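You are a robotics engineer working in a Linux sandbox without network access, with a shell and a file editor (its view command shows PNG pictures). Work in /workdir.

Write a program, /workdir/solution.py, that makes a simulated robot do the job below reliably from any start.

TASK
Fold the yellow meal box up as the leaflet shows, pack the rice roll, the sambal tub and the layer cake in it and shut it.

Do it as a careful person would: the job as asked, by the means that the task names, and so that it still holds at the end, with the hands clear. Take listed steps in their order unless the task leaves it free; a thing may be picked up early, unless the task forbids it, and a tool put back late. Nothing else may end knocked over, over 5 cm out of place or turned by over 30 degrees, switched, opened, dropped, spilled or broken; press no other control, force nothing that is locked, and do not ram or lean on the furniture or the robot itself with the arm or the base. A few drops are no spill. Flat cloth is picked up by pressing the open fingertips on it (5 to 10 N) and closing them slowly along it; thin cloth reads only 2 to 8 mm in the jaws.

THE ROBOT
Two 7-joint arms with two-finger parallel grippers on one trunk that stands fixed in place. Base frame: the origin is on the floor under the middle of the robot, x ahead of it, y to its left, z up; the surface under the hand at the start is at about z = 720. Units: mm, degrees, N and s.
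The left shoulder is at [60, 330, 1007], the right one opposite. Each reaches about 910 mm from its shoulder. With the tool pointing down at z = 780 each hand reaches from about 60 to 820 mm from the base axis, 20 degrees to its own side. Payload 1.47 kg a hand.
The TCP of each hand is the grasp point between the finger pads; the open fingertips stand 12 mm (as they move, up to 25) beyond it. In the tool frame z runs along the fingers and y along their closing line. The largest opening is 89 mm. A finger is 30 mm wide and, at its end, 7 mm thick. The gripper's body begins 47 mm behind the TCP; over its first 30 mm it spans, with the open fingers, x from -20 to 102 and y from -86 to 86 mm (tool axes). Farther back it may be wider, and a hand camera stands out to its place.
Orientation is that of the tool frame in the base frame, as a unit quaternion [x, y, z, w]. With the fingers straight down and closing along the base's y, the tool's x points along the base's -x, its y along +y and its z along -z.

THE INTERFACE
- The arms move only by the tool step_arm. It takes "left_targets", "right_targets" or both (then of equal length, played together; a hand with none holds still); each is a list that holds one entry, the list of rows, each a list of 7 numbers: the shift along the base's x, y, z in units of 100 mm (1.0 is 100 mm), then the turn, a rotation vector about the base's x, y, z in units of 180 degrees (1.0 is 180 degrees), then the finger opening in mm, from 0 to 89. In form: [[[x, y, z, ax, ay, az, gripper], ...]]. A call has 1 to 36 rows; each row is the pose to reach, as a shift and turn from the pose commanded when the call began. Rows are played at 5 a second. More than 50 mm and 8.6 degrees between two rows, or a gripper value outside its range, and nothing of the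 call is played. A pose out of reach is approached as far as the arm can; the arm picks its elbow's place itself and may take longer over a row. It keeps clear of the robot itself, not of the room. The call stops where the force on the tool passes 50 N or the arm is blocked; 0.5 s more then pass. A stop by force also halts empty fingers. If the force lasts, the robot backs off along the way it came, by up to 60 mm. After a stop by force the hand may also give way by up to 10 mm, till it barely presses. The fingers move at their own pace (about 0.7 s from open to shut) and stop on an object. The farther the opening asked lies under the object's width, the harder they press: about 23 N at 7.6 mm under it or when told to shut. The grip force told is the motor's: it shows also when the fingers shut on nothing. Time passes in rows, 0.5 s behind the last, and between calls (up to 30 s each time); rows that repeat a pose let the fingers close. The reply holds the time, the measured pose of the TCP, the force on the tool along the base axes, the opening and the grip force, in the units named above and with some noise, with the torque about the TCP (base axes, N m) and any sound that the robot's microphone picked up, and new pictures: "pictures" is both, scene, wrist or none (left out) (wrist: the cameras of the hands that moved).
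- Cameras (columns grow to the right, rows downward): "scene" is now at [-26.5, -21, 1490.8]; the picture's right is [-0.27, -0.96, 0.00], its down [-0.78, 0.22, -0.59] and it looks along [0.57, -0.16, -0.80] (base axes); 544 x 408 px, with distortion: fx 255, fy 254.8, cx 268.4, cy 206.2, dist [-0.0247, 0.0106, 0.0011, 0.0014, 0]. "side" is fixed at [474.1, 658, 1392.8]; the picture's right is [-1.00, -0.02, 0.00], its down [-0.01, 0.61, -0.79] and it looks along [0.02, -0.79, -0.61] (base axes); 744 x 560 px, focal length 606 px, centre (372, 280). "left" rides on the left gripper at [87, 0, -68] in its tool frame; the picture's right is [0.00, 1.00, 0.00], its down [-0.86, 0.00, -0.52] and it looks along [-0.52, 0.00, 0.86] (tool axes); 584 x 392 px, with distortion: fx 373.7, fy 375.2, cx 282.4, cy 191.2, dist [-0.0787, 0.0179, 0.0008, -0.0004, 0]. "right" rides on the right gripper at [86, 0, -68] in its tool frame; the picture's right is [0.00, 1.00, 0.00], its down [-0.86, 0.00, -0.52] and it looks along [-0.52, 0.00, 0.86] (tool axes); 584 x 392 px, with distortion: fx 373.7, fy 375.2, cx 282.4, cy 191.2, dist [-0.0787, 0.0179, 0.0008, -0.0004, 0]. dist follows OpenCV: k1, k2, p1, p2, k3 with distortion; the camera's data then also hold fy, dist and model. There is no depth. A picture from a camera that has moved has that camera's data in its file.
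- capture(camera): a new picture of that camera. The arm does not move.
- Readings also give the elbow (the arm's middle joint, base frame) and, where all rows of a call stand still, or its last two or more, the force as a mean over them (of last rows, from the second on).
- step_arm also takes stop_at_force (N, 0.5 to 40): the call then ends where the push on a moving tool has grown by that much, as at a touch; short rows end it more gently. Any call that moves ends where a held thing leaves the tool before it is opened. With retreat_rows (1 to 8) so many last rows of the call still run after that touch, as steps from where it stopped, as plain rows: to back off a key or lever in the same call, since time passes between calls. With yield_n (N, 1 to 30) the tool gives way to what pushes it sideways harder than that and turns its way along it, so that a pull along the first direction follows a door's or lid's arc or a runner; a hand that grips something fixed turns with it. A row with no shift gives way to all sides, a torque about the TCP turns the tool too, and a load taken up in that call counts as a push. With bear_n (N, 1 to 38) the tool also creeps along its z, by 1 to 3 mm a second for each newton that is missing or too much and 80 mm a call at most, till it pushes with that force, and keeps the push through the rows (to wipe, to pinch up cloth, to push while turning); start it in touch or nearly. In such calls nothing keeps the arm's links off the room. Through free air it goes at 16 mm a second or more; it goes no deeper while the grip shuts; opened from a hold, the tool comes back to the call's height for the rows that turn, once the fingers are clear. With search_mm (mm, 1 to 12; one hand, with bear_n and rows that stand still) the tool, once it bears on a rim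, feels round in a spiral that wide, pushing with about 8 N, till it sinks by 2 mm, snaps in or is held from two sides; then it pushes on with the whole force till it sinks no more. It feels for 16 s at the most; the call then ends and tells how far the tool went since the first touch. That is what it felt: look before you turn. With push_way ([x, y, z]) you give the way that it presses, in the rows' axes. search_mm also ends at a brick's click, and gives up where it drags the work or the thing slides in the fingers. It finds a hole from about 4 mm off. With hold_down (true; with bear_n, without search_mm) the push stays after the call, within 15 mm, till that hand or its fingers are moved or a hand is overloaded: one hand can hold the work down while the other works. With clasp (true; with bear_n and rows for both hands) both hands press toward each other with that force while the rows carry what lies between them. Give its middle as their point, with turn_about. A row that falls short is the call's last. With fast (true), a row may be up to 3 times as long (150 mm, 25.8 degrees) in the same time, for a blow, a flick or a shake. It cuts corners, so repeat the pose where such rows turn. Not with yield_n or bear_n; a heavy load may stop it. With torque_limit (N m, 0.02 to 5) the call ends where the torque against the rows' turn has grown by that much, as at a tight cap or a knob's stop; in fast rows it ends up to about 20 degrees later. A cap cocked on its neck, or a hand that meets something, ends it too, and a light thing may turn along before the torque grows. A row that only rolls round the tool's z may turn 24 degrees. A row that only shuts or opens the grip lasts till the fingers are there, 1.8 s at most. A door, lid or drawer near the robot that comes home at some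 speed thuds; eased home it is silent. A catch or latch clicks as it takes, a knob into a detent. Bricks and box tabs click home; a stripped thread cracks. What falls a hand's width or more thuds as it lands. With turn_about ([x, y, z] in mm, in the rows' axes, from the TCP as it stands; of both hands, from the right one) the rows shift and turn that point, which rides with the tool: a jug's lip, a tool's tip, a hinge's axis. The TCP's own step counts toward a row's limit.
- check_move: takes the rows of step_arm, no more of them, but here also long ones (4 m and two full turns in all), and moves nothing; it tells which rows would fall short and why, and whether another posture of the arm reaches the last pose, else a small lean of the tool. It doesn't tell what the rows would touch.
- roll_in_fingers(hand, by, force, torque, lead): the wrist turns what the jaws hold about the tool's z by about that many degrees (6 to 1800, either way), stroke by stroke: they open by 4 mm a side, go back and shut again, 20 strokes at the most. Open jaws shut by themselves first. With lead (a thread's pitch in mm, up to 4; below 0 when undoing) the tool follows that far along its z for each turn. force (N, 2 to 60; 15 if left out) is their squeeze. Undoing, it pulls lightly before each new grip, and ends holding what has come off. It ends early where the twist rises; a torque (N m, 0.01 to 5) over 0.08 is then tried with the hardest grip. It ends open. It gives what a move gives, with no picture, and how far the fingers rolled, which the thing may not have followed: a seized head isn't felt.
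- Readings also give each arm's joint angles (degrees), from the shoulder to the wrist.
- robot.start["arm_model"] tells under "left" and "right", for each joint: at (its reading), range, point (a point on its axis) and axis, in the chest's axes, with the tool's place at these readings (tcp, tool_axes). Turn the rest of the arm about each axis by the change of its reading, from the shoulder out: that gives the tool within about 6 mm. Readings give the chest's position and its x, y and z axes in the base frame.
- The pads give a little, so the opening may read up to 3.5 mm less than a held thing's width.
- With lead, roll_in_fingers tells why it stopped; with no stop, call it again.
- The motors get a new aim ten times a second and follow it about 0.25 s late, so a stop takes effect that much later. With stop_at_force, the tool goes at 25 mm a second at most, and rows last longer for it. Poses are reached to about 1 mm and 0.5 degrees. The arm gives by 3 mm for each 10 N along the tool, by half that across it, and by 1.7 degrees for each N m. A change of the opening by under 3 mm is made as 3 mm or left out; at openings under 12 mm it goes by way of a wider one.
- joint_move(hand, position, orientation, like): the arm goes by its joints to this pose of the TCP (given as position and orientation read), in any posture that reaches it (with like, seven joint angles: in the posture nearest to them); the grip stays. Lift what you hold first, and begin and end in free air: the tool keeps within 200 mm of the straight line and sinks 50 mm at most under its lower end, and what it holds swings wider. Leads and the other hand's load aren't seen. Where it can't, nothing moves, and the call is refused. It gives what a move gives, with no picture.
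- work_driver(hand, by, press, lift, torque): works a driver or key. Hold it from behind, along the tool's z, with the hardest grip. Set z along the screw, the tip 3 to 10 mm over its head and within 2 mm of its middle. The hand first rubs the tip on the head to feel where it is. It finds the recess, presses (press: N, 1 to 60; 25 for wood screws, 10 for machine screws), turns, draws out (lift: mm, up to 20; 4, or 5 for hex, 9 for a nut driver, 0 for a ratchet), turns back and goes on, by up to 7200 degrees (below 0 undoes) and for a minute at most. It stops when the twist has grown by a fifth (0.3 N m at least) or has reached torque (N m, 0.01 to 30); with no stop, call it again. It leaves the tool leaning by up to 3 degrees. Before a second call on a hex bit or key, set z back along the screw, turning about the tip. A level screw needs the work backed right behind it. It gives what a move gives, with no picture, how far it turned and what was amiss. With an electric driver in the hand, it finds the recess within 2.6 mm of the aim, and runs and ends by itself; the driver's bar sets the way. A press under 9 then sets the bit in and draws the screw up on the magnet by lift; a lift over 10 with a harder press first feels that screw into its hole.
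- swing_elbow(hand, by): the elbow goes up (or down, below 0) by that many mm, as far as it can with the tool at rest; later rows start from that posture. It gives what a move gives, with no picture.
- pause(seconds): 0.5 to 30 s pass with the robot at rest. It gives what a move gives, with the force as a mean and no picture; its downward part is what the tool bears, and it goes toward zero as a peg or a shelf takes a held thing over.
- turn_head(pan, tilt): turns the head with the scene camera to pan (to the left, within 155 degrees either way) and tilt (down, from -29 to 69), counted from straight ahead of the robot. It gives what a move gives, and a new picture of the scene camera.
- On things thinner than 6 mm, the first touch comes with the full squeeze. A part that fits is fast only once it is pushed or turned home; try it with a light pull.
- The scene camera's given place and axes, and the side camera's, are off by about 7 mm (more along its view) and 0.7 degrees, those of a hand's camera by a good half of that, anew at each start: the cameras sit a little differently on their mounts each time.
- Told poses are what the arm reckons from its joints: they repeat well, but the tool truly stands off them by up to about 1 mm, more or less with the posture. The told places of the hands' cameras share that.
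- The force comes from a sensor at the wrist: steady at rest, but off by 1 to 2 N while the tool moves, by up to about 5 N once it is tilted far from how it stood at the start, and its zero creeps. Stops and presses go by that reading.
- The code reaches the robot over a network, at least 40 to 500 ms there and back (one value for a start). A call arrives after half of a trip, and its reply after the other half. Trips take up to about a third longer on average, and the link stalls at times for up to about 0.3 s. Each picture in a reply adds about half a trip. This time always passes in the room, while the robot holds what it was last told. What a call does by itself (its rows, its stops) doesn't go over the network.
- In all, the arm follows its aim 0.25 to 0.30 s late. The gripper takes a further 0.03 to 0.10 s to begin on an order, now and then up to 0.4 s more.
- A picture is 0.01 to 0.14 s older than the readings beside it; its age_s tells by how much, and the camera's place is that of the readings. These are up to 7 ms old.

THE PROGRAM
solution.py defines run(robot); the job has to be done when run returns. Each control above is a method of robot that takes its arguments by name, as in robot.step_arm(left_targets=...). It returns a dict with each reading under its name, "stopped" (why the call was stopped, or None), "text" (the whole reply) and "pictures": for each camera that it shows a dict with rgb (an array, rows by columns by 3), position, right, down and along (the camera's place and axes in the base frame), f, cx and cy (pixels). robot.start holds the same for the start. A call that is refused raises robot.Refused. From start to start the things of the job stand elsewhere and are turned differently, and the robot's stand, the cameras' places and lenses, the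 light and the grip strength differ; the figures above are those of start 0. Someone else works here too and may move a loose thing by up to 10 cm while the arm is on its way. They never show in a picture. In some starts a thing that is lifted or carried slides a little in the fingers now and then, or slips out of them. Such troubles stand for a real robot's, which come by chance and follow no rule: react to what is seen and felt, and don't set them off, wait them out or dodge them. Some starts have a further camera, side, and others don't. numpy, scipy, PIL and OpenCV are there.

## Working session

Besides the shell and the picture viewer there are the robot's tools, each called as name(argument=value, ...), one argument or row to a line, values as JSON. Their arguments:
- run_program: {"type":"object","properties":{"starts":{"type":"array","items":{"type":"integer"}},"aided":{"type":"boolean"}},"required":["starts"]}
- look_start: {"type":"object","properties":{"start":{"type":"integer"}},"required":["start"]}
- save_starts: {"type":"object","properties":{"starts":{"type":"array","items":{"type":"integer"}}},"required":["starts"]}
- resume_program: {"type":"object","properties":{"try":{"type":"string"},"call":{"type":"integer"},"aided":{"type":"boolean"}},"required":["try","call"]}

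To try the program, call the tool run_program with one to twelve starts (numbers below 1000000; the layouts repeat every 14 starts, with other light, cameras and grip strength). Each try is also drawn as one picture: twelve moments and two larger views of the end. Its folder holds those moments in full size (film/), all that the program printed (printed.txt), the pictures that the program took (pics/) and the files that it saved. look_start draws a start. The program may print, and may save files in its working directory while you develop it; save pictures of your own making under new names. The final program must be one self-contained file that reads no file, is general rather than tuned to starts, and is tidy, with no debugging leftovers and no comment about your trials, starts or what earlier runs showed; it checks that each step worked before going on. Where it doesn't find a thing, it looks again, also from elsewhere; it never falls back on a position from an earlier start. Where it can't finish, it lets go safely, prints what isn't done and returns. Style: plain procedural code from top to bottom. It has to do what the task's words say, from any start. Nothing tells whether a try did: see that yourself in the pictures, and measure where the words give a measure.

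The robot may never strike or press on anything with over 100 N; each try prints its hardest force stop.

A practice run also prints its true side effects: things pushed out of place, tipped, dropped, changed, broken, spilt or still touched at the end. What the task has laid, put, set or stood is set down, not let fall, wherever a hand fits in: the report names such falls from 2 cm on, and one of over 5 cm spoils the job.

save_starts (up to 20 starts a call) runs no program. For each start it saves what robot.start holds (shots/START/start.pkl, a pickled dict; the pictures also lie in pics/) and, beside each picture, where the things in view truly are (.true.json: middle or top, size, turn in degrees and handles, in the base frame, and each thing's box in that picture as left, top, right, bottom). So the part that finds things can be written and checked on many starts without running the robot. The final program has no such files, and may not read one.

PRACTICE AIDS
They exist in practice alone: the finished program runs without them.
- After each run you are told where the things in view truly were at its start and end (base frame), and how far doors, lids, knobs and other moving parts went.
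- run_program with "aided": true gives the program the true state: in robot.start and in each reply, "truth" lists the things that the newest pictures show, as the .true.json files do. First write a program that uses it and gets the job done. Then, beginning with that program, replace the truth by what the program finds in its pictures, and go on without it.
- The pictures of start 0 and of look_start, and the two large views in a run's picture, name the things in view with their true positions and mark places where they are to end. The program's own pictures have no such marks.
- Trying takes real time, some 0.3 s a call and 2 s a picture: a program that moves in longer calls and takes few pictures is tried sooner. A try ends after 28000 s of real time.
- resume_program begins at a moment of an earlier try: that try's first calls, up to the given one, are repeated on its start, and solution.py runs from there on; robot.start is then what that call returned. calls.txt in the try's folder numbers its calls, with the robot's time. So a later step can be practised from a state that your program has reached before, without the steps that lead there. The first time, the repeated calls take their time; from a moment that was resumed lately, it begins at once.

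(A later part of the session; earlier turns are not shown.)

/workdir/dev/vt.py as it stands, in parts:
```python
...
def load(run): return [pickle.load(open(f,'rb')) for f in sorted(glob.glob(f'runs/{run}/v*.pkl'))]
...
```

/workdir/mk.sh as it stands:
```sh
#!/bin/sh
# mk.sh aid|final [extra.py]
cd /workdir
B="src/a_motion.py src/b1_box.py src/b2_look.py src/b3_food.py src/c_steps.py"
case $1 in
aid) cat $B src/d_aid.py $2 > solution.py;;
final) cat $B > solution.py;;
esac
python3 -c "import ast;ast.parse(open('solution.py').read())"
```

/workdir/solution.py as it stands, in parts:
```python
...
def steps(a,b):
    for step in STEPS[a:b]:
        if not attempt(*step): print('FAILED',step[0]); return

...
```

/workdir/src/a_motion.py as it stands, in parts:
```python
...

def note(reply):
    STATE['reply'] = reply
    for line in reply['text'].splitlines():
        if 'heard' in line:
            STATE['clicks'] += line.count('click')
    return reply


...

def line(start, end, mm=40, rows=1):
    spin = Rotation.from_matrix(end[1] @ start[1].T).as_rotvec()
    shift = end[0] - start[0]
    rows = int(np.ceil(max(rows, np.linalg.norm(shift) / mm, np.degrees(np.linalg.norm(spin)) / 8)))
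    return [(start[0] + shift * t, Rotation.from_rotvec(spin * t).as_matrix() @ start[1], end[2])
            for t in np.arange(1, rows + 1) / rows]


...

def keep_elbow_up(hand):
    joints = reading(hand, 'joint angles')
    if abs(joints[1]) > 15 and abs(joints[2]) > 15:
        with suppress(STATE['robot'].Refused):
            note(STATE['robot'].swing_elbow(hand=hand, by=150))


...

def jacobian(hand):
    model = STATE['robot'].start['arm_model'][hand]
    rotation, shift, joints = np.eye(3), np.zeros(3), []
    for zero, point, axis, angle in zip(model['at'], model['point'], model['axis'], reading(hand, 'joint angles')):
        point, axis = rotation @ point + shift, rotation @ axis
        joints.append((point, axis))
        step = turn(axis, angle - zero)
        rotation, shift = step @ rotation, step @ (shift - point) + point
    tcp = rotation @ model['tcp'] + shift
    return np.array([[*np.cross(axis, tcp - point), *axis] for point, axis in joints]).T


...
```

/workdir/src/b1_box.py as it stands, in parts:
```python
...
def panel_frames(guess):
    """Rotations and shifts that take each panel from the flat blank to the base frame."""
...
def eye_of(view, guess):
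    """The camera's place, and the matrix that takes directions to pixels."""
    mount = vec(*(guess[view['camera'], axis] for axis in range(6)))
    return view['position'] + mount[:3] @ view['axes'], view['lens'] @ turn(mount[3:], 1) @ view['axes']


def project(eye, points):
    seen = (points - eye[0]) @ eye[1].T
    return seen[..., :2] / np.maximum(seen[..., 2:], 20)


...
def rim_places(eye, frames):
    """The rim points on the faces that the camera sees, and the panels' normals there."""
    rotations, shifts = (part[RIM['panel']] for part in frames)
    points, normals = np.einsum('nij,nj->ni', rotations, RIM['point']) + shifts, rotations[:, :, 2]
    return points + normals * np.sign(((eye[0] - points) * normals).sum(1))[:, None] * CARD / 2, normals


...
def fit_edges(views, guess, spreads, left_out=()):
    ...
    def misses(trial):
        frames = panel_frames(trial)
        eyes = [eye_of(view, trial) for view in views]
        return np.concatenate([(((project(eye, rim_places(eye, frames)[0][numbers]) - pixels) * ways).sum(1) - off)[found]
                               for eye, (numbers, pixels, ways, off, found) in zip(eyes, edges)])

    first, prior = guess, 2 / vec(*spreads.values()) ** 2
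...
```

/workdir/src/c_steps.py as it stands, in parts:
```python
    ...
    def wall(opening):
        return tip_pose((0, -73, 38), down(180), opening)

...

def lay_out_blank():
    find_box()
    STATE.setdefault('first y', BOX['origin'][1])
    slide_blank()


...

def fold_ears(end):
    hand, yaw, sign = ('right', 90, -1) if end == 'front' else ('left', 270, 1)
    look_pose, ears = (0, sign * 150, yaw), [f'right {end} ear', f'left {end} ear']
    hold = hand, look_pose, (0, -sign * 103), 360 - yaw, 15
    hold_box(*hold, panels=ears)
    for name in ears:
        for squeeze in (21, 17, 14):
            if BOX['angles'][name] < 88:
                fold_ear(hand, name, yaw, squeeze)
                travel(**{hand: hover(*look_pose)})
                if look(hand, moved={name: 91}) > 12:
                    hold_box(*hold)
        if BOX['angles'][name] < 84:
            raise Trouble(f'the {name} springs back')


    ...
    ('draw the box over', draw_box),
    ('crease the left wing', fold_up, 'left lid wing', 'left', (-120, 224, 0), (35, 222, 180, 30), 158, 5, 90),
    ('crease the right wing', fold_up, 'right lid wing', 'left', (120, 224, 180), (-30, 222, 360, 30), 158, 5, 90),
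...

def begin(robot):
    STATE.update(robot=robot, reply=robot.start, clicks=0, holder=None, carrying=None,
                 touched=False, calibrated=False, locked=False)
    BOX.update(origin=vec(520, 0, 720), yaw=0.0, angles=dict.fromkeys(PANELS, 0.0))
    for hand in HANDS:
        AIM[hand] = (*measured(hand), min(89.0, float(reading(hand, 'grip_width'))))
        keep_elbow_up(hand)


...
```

```bash
cd /workdir; cut -c1-100 runs/080_start13/trace.txt | awk '{$4="";print}' | head -70; cat runs/080_start13/looks.txt; grep -n "held\|heard" runs/080_start13/trace.txt | cut -c1-30,200-400; python3 - <<'E'
import pickle,glob
for f in sorted(glob.glob('/workdir/runs/080_start13/v*.pkl')):
    v=pickle.load(open(f,'rb')); t=v['truth']['layer cake']; print(f[-7:-4],v['n'],v['step'][-6:],t['centre'],t['tilt'],t['yaw'],end=' | ')
E
```

```text
1 658s keep_elbow_up<begin  r[-21,-617,35]F[0,0,0]g46/5 Ls=91 Rs=91 Lbe=92
4 661s travel  r[5,-232,11]F[0,0,0]g46/6 Ls=91 Rs=91 Lfe=90 Rfe=90 Lbe=92 R
5 662s grip  r[5,-232,14]F[0,0,0]g60/0 Ls=91 Rs=91 Lfe=90 Rfe=90 Lbe=92 Rbe
== pack the  tub
6 664s lift_hands<pack  r[5,-232,180]F[-1,0,0]g60/0 Ls=91 Rs=91 Lfe=90 Rfe=
7 666s travel<pack  r[5,-232,180]F[0,0,0]g60/0 Ls=91 Rs=91 Lfe=90 Rfe=90 Lb
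8 670s travel<find_food  r[62,-148,278]F[0,0,0]g89/0 Ls=91 Rs=91 Lfe=90 Rfe
10 676s travel<come_over  r[5,-229,116]F[0,0,0]g71/0 Ls=91 Rs=91 Lfe=90 Rfe
12 679s travel<come_over  r[-29,-228,116]F[0,0,0]g71/0 Ls=91 Rs=91 Lfe=90 R
14 680s travel<come_over  r[6,-230,81]F[0,0,0]g71/0 Ls=91 Rs=91 Lfe=90 Rfe=
15 681s come_over<pick_up  r[6,-229,56]F[0,0,0]g71/0 Ls=91 Rs=91 Lfe=90 Rfe
17 683s travel<come_over  r[-29,-229,116]F[0,0,0]g71/0 Ls=91 Rs=91 Lfe=90 R
19 685s travel<come_over  r[-80,-303,116]F[0,0,0]g71/0 Ls=91 Rs=91 Lfe=90 R
20 686s keep_elbow_up<travel  r[-80,-303,116]F[0,1,0]g71/0 Ls=91 Rs=91 Lfe=
22 688s travel<come_over  r[-47,-305,81]F[-1,0,0]g71/0 Ls=91 Rs=91 Lfe=90 R
23 689s come_over<pick_up  r[-46,-304,56]F[0,0,0]g71/0 Ls=91 Rs=91 Lfe=90 R
25 691s pick_up<pack  r[-46,-304,21]F[0,0,0]g71/0 Ls=91 Rs=91 Lfe=90 Rfe=90
26 692s grip<pick_up  r[-46,-304,17]F[0,0,0]g52/0 Ls=91 Rs=91 Lfe=90 Rfe=90
27 693s grip<pick_up  r[-46,-304,17]F[0,0,0]g48/0 Ls=91 Rs=91 Lfe=90 Rfe=90
28 694s grip<pick_up  r[-46,-304,17]F[0,0,1]g46/8 Ls=91 Rs=91 Lfe=90 Rfe=90
29 695s pause<pick_up  r[-46,-304,17]F[0,0,1]g46/7 Ls=91 Rs=91 Lfe=90 Rfe=9
30 697s pick_up<pack  r[-47,-304,36]F[0,0,0]g46/7 Ls=91 Rs=91 Lfe=90 Rfe=90
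31 700s travel<put_in  r[33,-224,54]F[0,0,0]g45/7 Ls=91 Rs=91 Lfe=90 Rfe=90
33 705s travel<put_in  r[33,39,31]F[0,0,0]g45/7 Ls=91 Rs=91 Lfe=90 Rfe=90
34 706s keep_elbow_up<travel  r[33,39,31]F[0,0,0]g45/7 Ls=91 Rs=91 Lfe=90
35 707s put_in<pack  r[34,40,21]F[-2,-1,9]g45/8 Ls=91 Rs=91 Lfe=90 Rfe=90
36 709s grip<put_in  r[34,40,22]F[0,0,1]g55/0 Ls=91 Rs=91 Lfe=90 Rfe=90 Lb
37 711s put_in<pack  r[33,39,97]F[0,0,0]g55/0 Ls=91 Rs=91 Lfe=90 Rfe=90 Lb
38 713s travel<look_into_box  r[0,-15,190]F[0,0,0]g89/0 Ls=91 Rs=91 Lfe=90
== pack the  cake
40 714s lift_hands<pack  r[-1,-16,189]F[0,0,0]g89/0 Ls=91 Rs=91 Lfe=90 Rfe
41 716s travel<pack  r[-1,-16,189]F[0,0,0]g89/0 Ls=91 Rs=91 Lfe=90 Rfe=90 L
42 722s travel<find_food  r[61,-146,278]F[0,0,0]g89/0 Ls=91 Rs=91 Lfe=90 Rf
44 725s travel<come_over  r[38,-523,108]F[0,0,0]g60/0 Ls=91 Rs=91 Lfe=90 Rf
46 727s travel<come_over  r[37,-526,73]F[0,0,0]g60/0 Ls=91 Rs=91 Lfe=90 Rf
47 728s keep_elbow_up<travel  r[37,-525,73]F[0,0,0]g60/0 Ls=91 Rs=91 Lfe=90
48 729s come_over<pick_up  r[36,-525,48]F[0,0,0]g60/0 Ls=91 Rs=91 Lfe=90 Rf
50 732s pick_up<pack  r[36,-525,13]F[0,0,0]g60/0 Ls=91 Rs=91 Lfe=90 Rfe=90
51 733s grip<pick_up  r[36,-525,10]F[0,0,0]g41/0 Ls=91 Rs=91 Lfe=90 Rfe=90
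52 734s grip<pick_up  r[36,-525,10]F[0,0,0]g37/0 Ls=91 Rs=91 Lfe=90 Rfe=90
53 735s grip<pick_up  r[36,-525,10]F[0,0,1]g33/3 Ls=91 Rs=91 Lfe=90 Rfe=90
54 737s pause<pick_up  r[36,-525,10]F[0,0,1]g33/3 Ls=91 Rs=91 Lfe=90 Rfe=90
55 738s pick_up<pack  r[37,-525,29]F[0,0,0]g33/3 Ls=91 Rs=91 Lfe=90 Rfe=90
56 744s travel<put_in  r[33,-224,47]F[0,0,-1]g33/3 Ls=91 Rs=91 Lfe=90 Rfe=9
58 748s travel<put_in  r[34,-23,25]F[0,0,0]g33/3 Ls=91 Rs=91 Lfe=90 Rfe=90
59 750s put_in<pack  r[33,-23,10]F[-1,0,2]g33/3 Ls=91 Rs=91 Lfe=90 Rfe=90 L
60 751s grip<pack  r[33,-23,11]F[0,0,0]g46/0 Ls=91 Rs=91 Lfe=90 Rfe=90 Lbe=
61 754s travel<look_into_box  r[0,-15,190]F[-1,0,0]g89/0 Ls=91 Rs=91 Lfe=90
== shut the 
63 755s lift_hands<take_places  r[-1,-17,190]F[-1,0,0]g89/0 Ls=91 Rs=91 Lfe
64 756s take_places<shut_lid  r[10,-58,190]F[0,0,0]g89/0 Ls=91 Rs=91 Lfe=
65 760s travel<take_places  r[0,-60,170]F[0,0,0]g89/0 Ls=91 Rs=91 Lfe=90 Rf
66 761s take_places<shut_lid  r[0,-60,170]F[0,0,0]g89/0 Ls=91 Rs=91 Lfe=90
68 765s travel<shut_lid  r[1,-102,22]F[0,-1,0]g0/22 Ls=91 Rs=91 Lfe=90 Rfe
69 766s keep_elbow_up<travel  r[0,-102,23]F[0,-1,0]g0/23 Ls=91 Rs=91 Lfe=9
70 768s shut_lid<attempt  r[0,-92,23]F[0,-1,0]g0/23 Ls=91 Rs=91 Lfe=90 Rfe=
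71 775s shut_lid<attempt  r[0,-92,23]F[0,-1,0]g0/22 Ls=91 Rs=91 Lfe=90 Rfe=9
72 777s shut_lid<attempt  r[0,-91,23]F[0,-1,1]g0/23 Ls=91 Rs=91 Lfe=90 Rfe=9
73 778s shut_lid<attempt  r[0,-91,23]F[-1,-1,1]g0/22 Ls=91 Rs=91 Lfe=90 Rfe=
74 780s shut_lid<attempt  r[0,-92,23]F[-1,-2,1]g0/22 Ls=91 Rs=91 Lfe=90 Rfe=
75 781s shut_lid<attempt  r[0,-92,23]F[-1,-1,0]g0/22 Ls=91 Rs=91 Lfe=90 Rfe=9
76 782s shut_lid<attempt  r[0,-91,23]F[0,-1,1]g0/23 Ls=91 Rs=91 Lfe=90 Rfe=9
77 783s shut_lid<attempt  r[0,-92,23]F[-1,-1,1]g0/22 Ls=91 Rs=91 Lfe=90 Rfe=9
78 785s shut_lid<attempt  r[0,-116,94]F[0,0,0]g0/22 Ls=91 Rs=91 Lfe=90 Rfe=90
79 786s shut_lid<attempt  r[0,-111,91]F[1,-2,0]g0/22 Ls=91 Rs=91 Lfe=90 Rfe=9
80 788s shut_lid<attempt  r[0,-106,85]F[0,-2,0]g0/22 Ls=91 Rs=91 Lfe=90 Rfe=9
81 789s shut_lid<attempt  r[0,-101,78]F[0,-2,0]g0/23 Ls=91 Rs=91 Lfe=90 Rfe=9
82 790s shut_lid<attempt  r[0,-94,72]F[0,-1,1]g0/22 Ls=91 Rs=91 Lfe=90 Rfe=90
83 792s shut_lid<attempt  r[-1,-87,67]F[0,-1,1]g0/22 Ls=91 Rs=91 Lfe=90 Rfe=
84 793s shut_lid<attempt  r[0,-79,66]F[-1,-2,0]g0/22 Ls=91 Rs=91 Lfe=90 Rfe=
v10 the sambal tub sup76/324 sh2 e0.6,-2.1,-0.0 B=23(25) 1.4s
v11 the sambal tub sup78/160 sh1 e1.4,-1.1,-0.1 0.3s
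v15 the layer cake sup84/325 sh1 e0.5,-2.2,-0.1 B=24(25) 1.4s
v16 the layer cake sup80/160 sh1 e1.2,-1.0,-0.2 0.3s
v17 shut the lid sup82/210 sh2 e1.2,1.4,0.0 0.3s
v18 shut the lid sup94/136 sh3 e0.3,1.2,0.3 Lid=92(93) 0.5s
46:59 750s put_in<pack l[1,221(right hand): the held thing left the tool; the commanded pose is now the
001 2  [424.0, -610.0, 738.0] 0 -95.0 | 002 3  [424.0, -610.0, 738.0] 0 -95.0 | 003 9 al tub [424.0, -610.0, 738.0] 0 -95.0 | 004 11 al tub [424.0, -610.0, 738.0] 0 -95.0 | 005 13 al tub [424.0, -610.0, 738.0] 0 -95.0 | 006 16 al tub [424.0, -610.0, 738.0] 0 -95.0 | 007 18 al tub [424.0, -610.0, 738.0] 0 -95.0 | 008 21 al tub [424.0, -610.0, 738.0] 0 -95.0 | 009 24 al tub [424.0, -610.0, 738.0] 0 -95.0 | 010 32 al tub [424.0, -610.0, 738.0] 0 -95.0 | 011 39 al tub [424.0, -610.0, 738.0] 0 -95.0 | 012 43 r cake [424.0, -610.0, 738.0] 0 -95.0 | 013 45 r cake [424.0, -610.0, 738.0] 0 -95.0 | 014 49 r cake [424.0, -610.0, 738.0] 0 -95.0 | 015 57 r cake [493.0, -317.0, 775.0] 0 76.0 | 016 62 r cake [541.0, -123.0, 737.0] 0 76.0 | 017 67 he lid [541.0, -123.0, 737.0] 0 76.0 | 018 99 he lid [540.0, -124.0, 737.0] 0 76.0 | 
```

```bash
cd /workdir; awk 'length>120{print FILENAME":"FNR": "$0}' src/a_motion.py src/b1_box.py src/b2_look.py src/b3_food.py src/c_steps.py; ./mk.sh final; python3 -m pyflakes solution.py 2>&1 | head; python3 - <<'E'
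import ast,re
src=open('/workdir/solution.py').read(); t=ast.parse(src)
for n in t.body:
    if isinstance(n,ast.FunctionDef):
        c=len(re.findall(r'\b'+n.name+r'\b',src))
        if c<2: print('unused',n.name)
        if not ast.get_docstring(n) and n.end_lineno-n.lineno>3: print('nodoc',n.name,n.end_lineno-n.lineno)
E
```

```text
src/b1_box.py:145:             trials = [{**guess, key: guess[key] + sign * step * share} for key, step in steps.items() for sign in (-1, 1)]
src/b1_box.py:230:         return np.concatenate([(((project(eye, rim_places(eye, frames)[0][numbers]) - pixels) * ways).sum(1) - off)[found]
src/c_steps.py:190:     """Crease a flat panel until it stands at the least angle by itself; holder is the other hand's spot, yaw and lean."""
src/c_steps.py:276:         for opening, height, lean in ((11, 17, -2), (11, 17, -4), (12, 17, -6), (13, 17, -8), (11, 16, -2), (10, 14, 0)):
python3.13: No module named pyflakes
nodoc note 5
nodoc line 5
nodoc keep_elbow_up 4
nodoc jacobian 9
nodoc fold_ears 13
nodoc begin 6
unused run
nodoc run 6
```

```bash
cd /workdir; python3 - <<'E'
def rep(f,*pairs):
    s=open(f).read()
    for a,b in pairs:
        assert s.count(a)==1,(f,a,s.count(a)); s=s.replace(a,b)
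    open(f,'w').write(s)
rep('src/b1_box.py',
("""            trials = [{**guess, key: guess[key] + sign * step * share} for key, step in steps.items() for sign in (-1, 1)]
""","""            trials = [{**guess, key: guess[key] + by * steps[key]} for key in steps for by in (-share, share)]
"""),
("""        frames = panel_frames(trial)
        eyes = [eye_of(view, trial) for view in views]
        return np.concatenate([(((project(eye, rim_places(eye, frames)[0][numbers]) - pixels) * ways).sum(1) - off)[found]
                               for eye, (numbers, pixels, ways, off, found) in zip(eyes, edges)])
""","""        frames, gaps = panel_frames(trial), []
        for view, (numbers, pixels, ways, off, found) in zip(views, edges):
            eye = eye_of(view, trial)
            shifts = project(eye, rim_places(eye, frames)[0][numbers]) - pixels
            gaps.append(((shifts * ways).sum(1) - off)[found])
        return np.concatenate(gaps)
"""))
rep('src/c_steps.py',
('''    """Crease a flat panel until it stands at the least angle by itself; holder is the other hand's spot, yaw and lean."""
''','''    """Crease a flat panel until it stands at the least angle by itself.

    holder is the other hand's spot, yaw and lean; the panel is first held at the angle for so many seconds.
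    """
'''),
("""        for opening, height, lean in ((11, 17, -2), (11, 17, -4), (12, 17, -6), (13, 17, -8), (11, 16, -2), (10, 14, 0)):
""","""        for opening, height, lean in ((11, 17, -2), (11, 17, -4), (12, 17, -6),
                                      (13, 17, -8), (11, 16, -2), (10, 14, 0)):
"""),
("def fold_ears(end):\n",'def fold_ears(end):\n    """Fold in both ears at the front or at the back, each until it stands square by itself."""\n'),
("def begin(robot):\n",'def begin(robot):\n    """Take up the hands\' poses; the box\'s place stays a blank until it has been seen."""\n'),
("def lay_out_blank():\n",'def lay_out_blank():\n'),
("    ('crease the left wing',","    # The lid's wings and flap are creased while the lid still lies on the table, which backs the folds.\n    ('crease the left wing',"),
)
rep('src/a_motion.py',
("def note(reply):\n",'def note(reply):\n    """Keep a reply, and count the clicks heard in it."""\n'),
("def line(start, end, mm=40, rows=1):\n",'def line(start, end, mm=40, rows=1):\n    """The poses on the straight way between two poses, so many mm apart at most."""\n'),
("def keep_elbow_up(hand):\n",'def keep_elbow_up(hand):\n    """Swing an elbow that has drifted outward back up, away from the room\'s wall."""\n'),
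("def jacobian(hand):\n",'def jacobian(hand):\n    """How the TCP shifts and turns for each joint\'s turn, in the arm\'s present posture."""\n'),
)
E
./mk.sh final; python3 dev/mock.py; awk 'length>120' solution.py; wc solution.py; grep -n "#" solution.py | grep -v "# ----" | cut -c1-170
```

```text
The box is folded, packed and shut.
calls 322 time 908.8999999999991
 1270  7787 59503 solution.py
17:HOVER = 130          # height of the fingertips between jobs and for looking
18:NARROW = -15         # tool x of the narrow side of the fingers that faces away from the camera
19:FINGER = 6.5         # thickness of a finger
20:CARD = 3.0           # thickness of the card
21:# Give of the joints (rad per N mm) and of the tool (mm per N along and across it, rad per N mm).
25:STATE = {}           # robot, last reply, clicks heard, the hand that holds the box down
26:AIM = {}             # the pose last commanded to each hand
27:BOX = {}             # origin, yaw and fold angles of the box as last seen
143:        # A stop leaves the hands commanded to where they are, so a pressing hand has eased off.
499:    # An edge shows against the room, or against other panels where its dark cut faces the camera.
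640:# For each food: its size, how far the jaws close under its width, how high over its foot the fingertips take it,
641:# its place in the box, the shape of the part that has its colour, and how well a patch has to match that.
650:SEEN = {}            # where each food was last seen: the middle of its foot, and its yaw
755:        # The fingertips creep a little on the card, so they go a little farther than it has to.
856:    # The arm gives about 1 mm for 2 N, so the push tells where the edge truly is.
919:    # A push high up would tip the side over, and the ear's tip would dig into the card below it.
920:    # So the shut fingers begin with their narrow side, leaning to meet the ear at its very foot.
931:    # On the way out the outer finger sets the side upright again.
978:    # Rocking the pinch lifts the tabs off the base and then pushes the wall's foot over the slots.
1090:            # From so low, glare or a wall of the box may hide it, which a second look from above tells.
1182:    # Unless it is pressed home, the lid will from now on spring back to stand upright.
1185:    # The fingers sink along with the flap's edge, which would jam if it had to slide on them.
1215:    # The lid's wings and flap are creased while the lid still lies on the table, which backs the folds.
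```

```bash
cd /workdir; cat runs/*/trace.txt | grep -o "[a-z]* *\(stopped\|row [0-9]\).*" | sed 's/[0-9.]\+/N/g' | cut -c1-110 | sort | uniq -c | sort -rn | head -20; cat runs/*/trace.txt | grep "held thing" | sed 's/.*box=[^ ]* [^ ]* [^ ]*//' | sed 's/[0-9.]\+/N/g' | sort | uniq -c
```

```text
   1244  row N 
     55   stopped in row N (right hand): the force on the tool changed by as much as was asked; the 
     36   stopped in row N (right hand): the held thing left the tool; the commanded pose is now the
     21   stopped in row N (right hand): the force on the tool changed by as much as was asked; the
     16  row N (row N: the arm is stretched; short by N mm and N degrees) 
     16  row N (row N: joint N at its end (N is at the shoulder); short by N mm and N degrees) 
      2  row N (row N: the arm would meet the other arm; short by N mm and N degrees) 
      2   stopped in row N (right hand): the held thing left the tool; the commanded pose is now th
      2   stopped in row N (right hand): the arm was blocked; the commanded pose is now the measured
      2   stopped in row N (right hand): the arm was blocked (forearm on something outside); the com
      2   stopped in row N (left hand): the force on the tool passed its limit at N N (the readings
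      2   stopped in row N (left hand): the force on the tool changed by as much as was asked; the c
      1   stopped in row N (left hand): the held thing left the tool; the commanded pose is now the 
      1   stopped in row N (left hand): the held thing left the tool; the commanded pose is now the 
      2   stopped in row N (right hand): the held thing left the tool; the commanded pose is now th
     36   stopped in row N (right hand): the held thing left the tool; the commanded pose is now the
```

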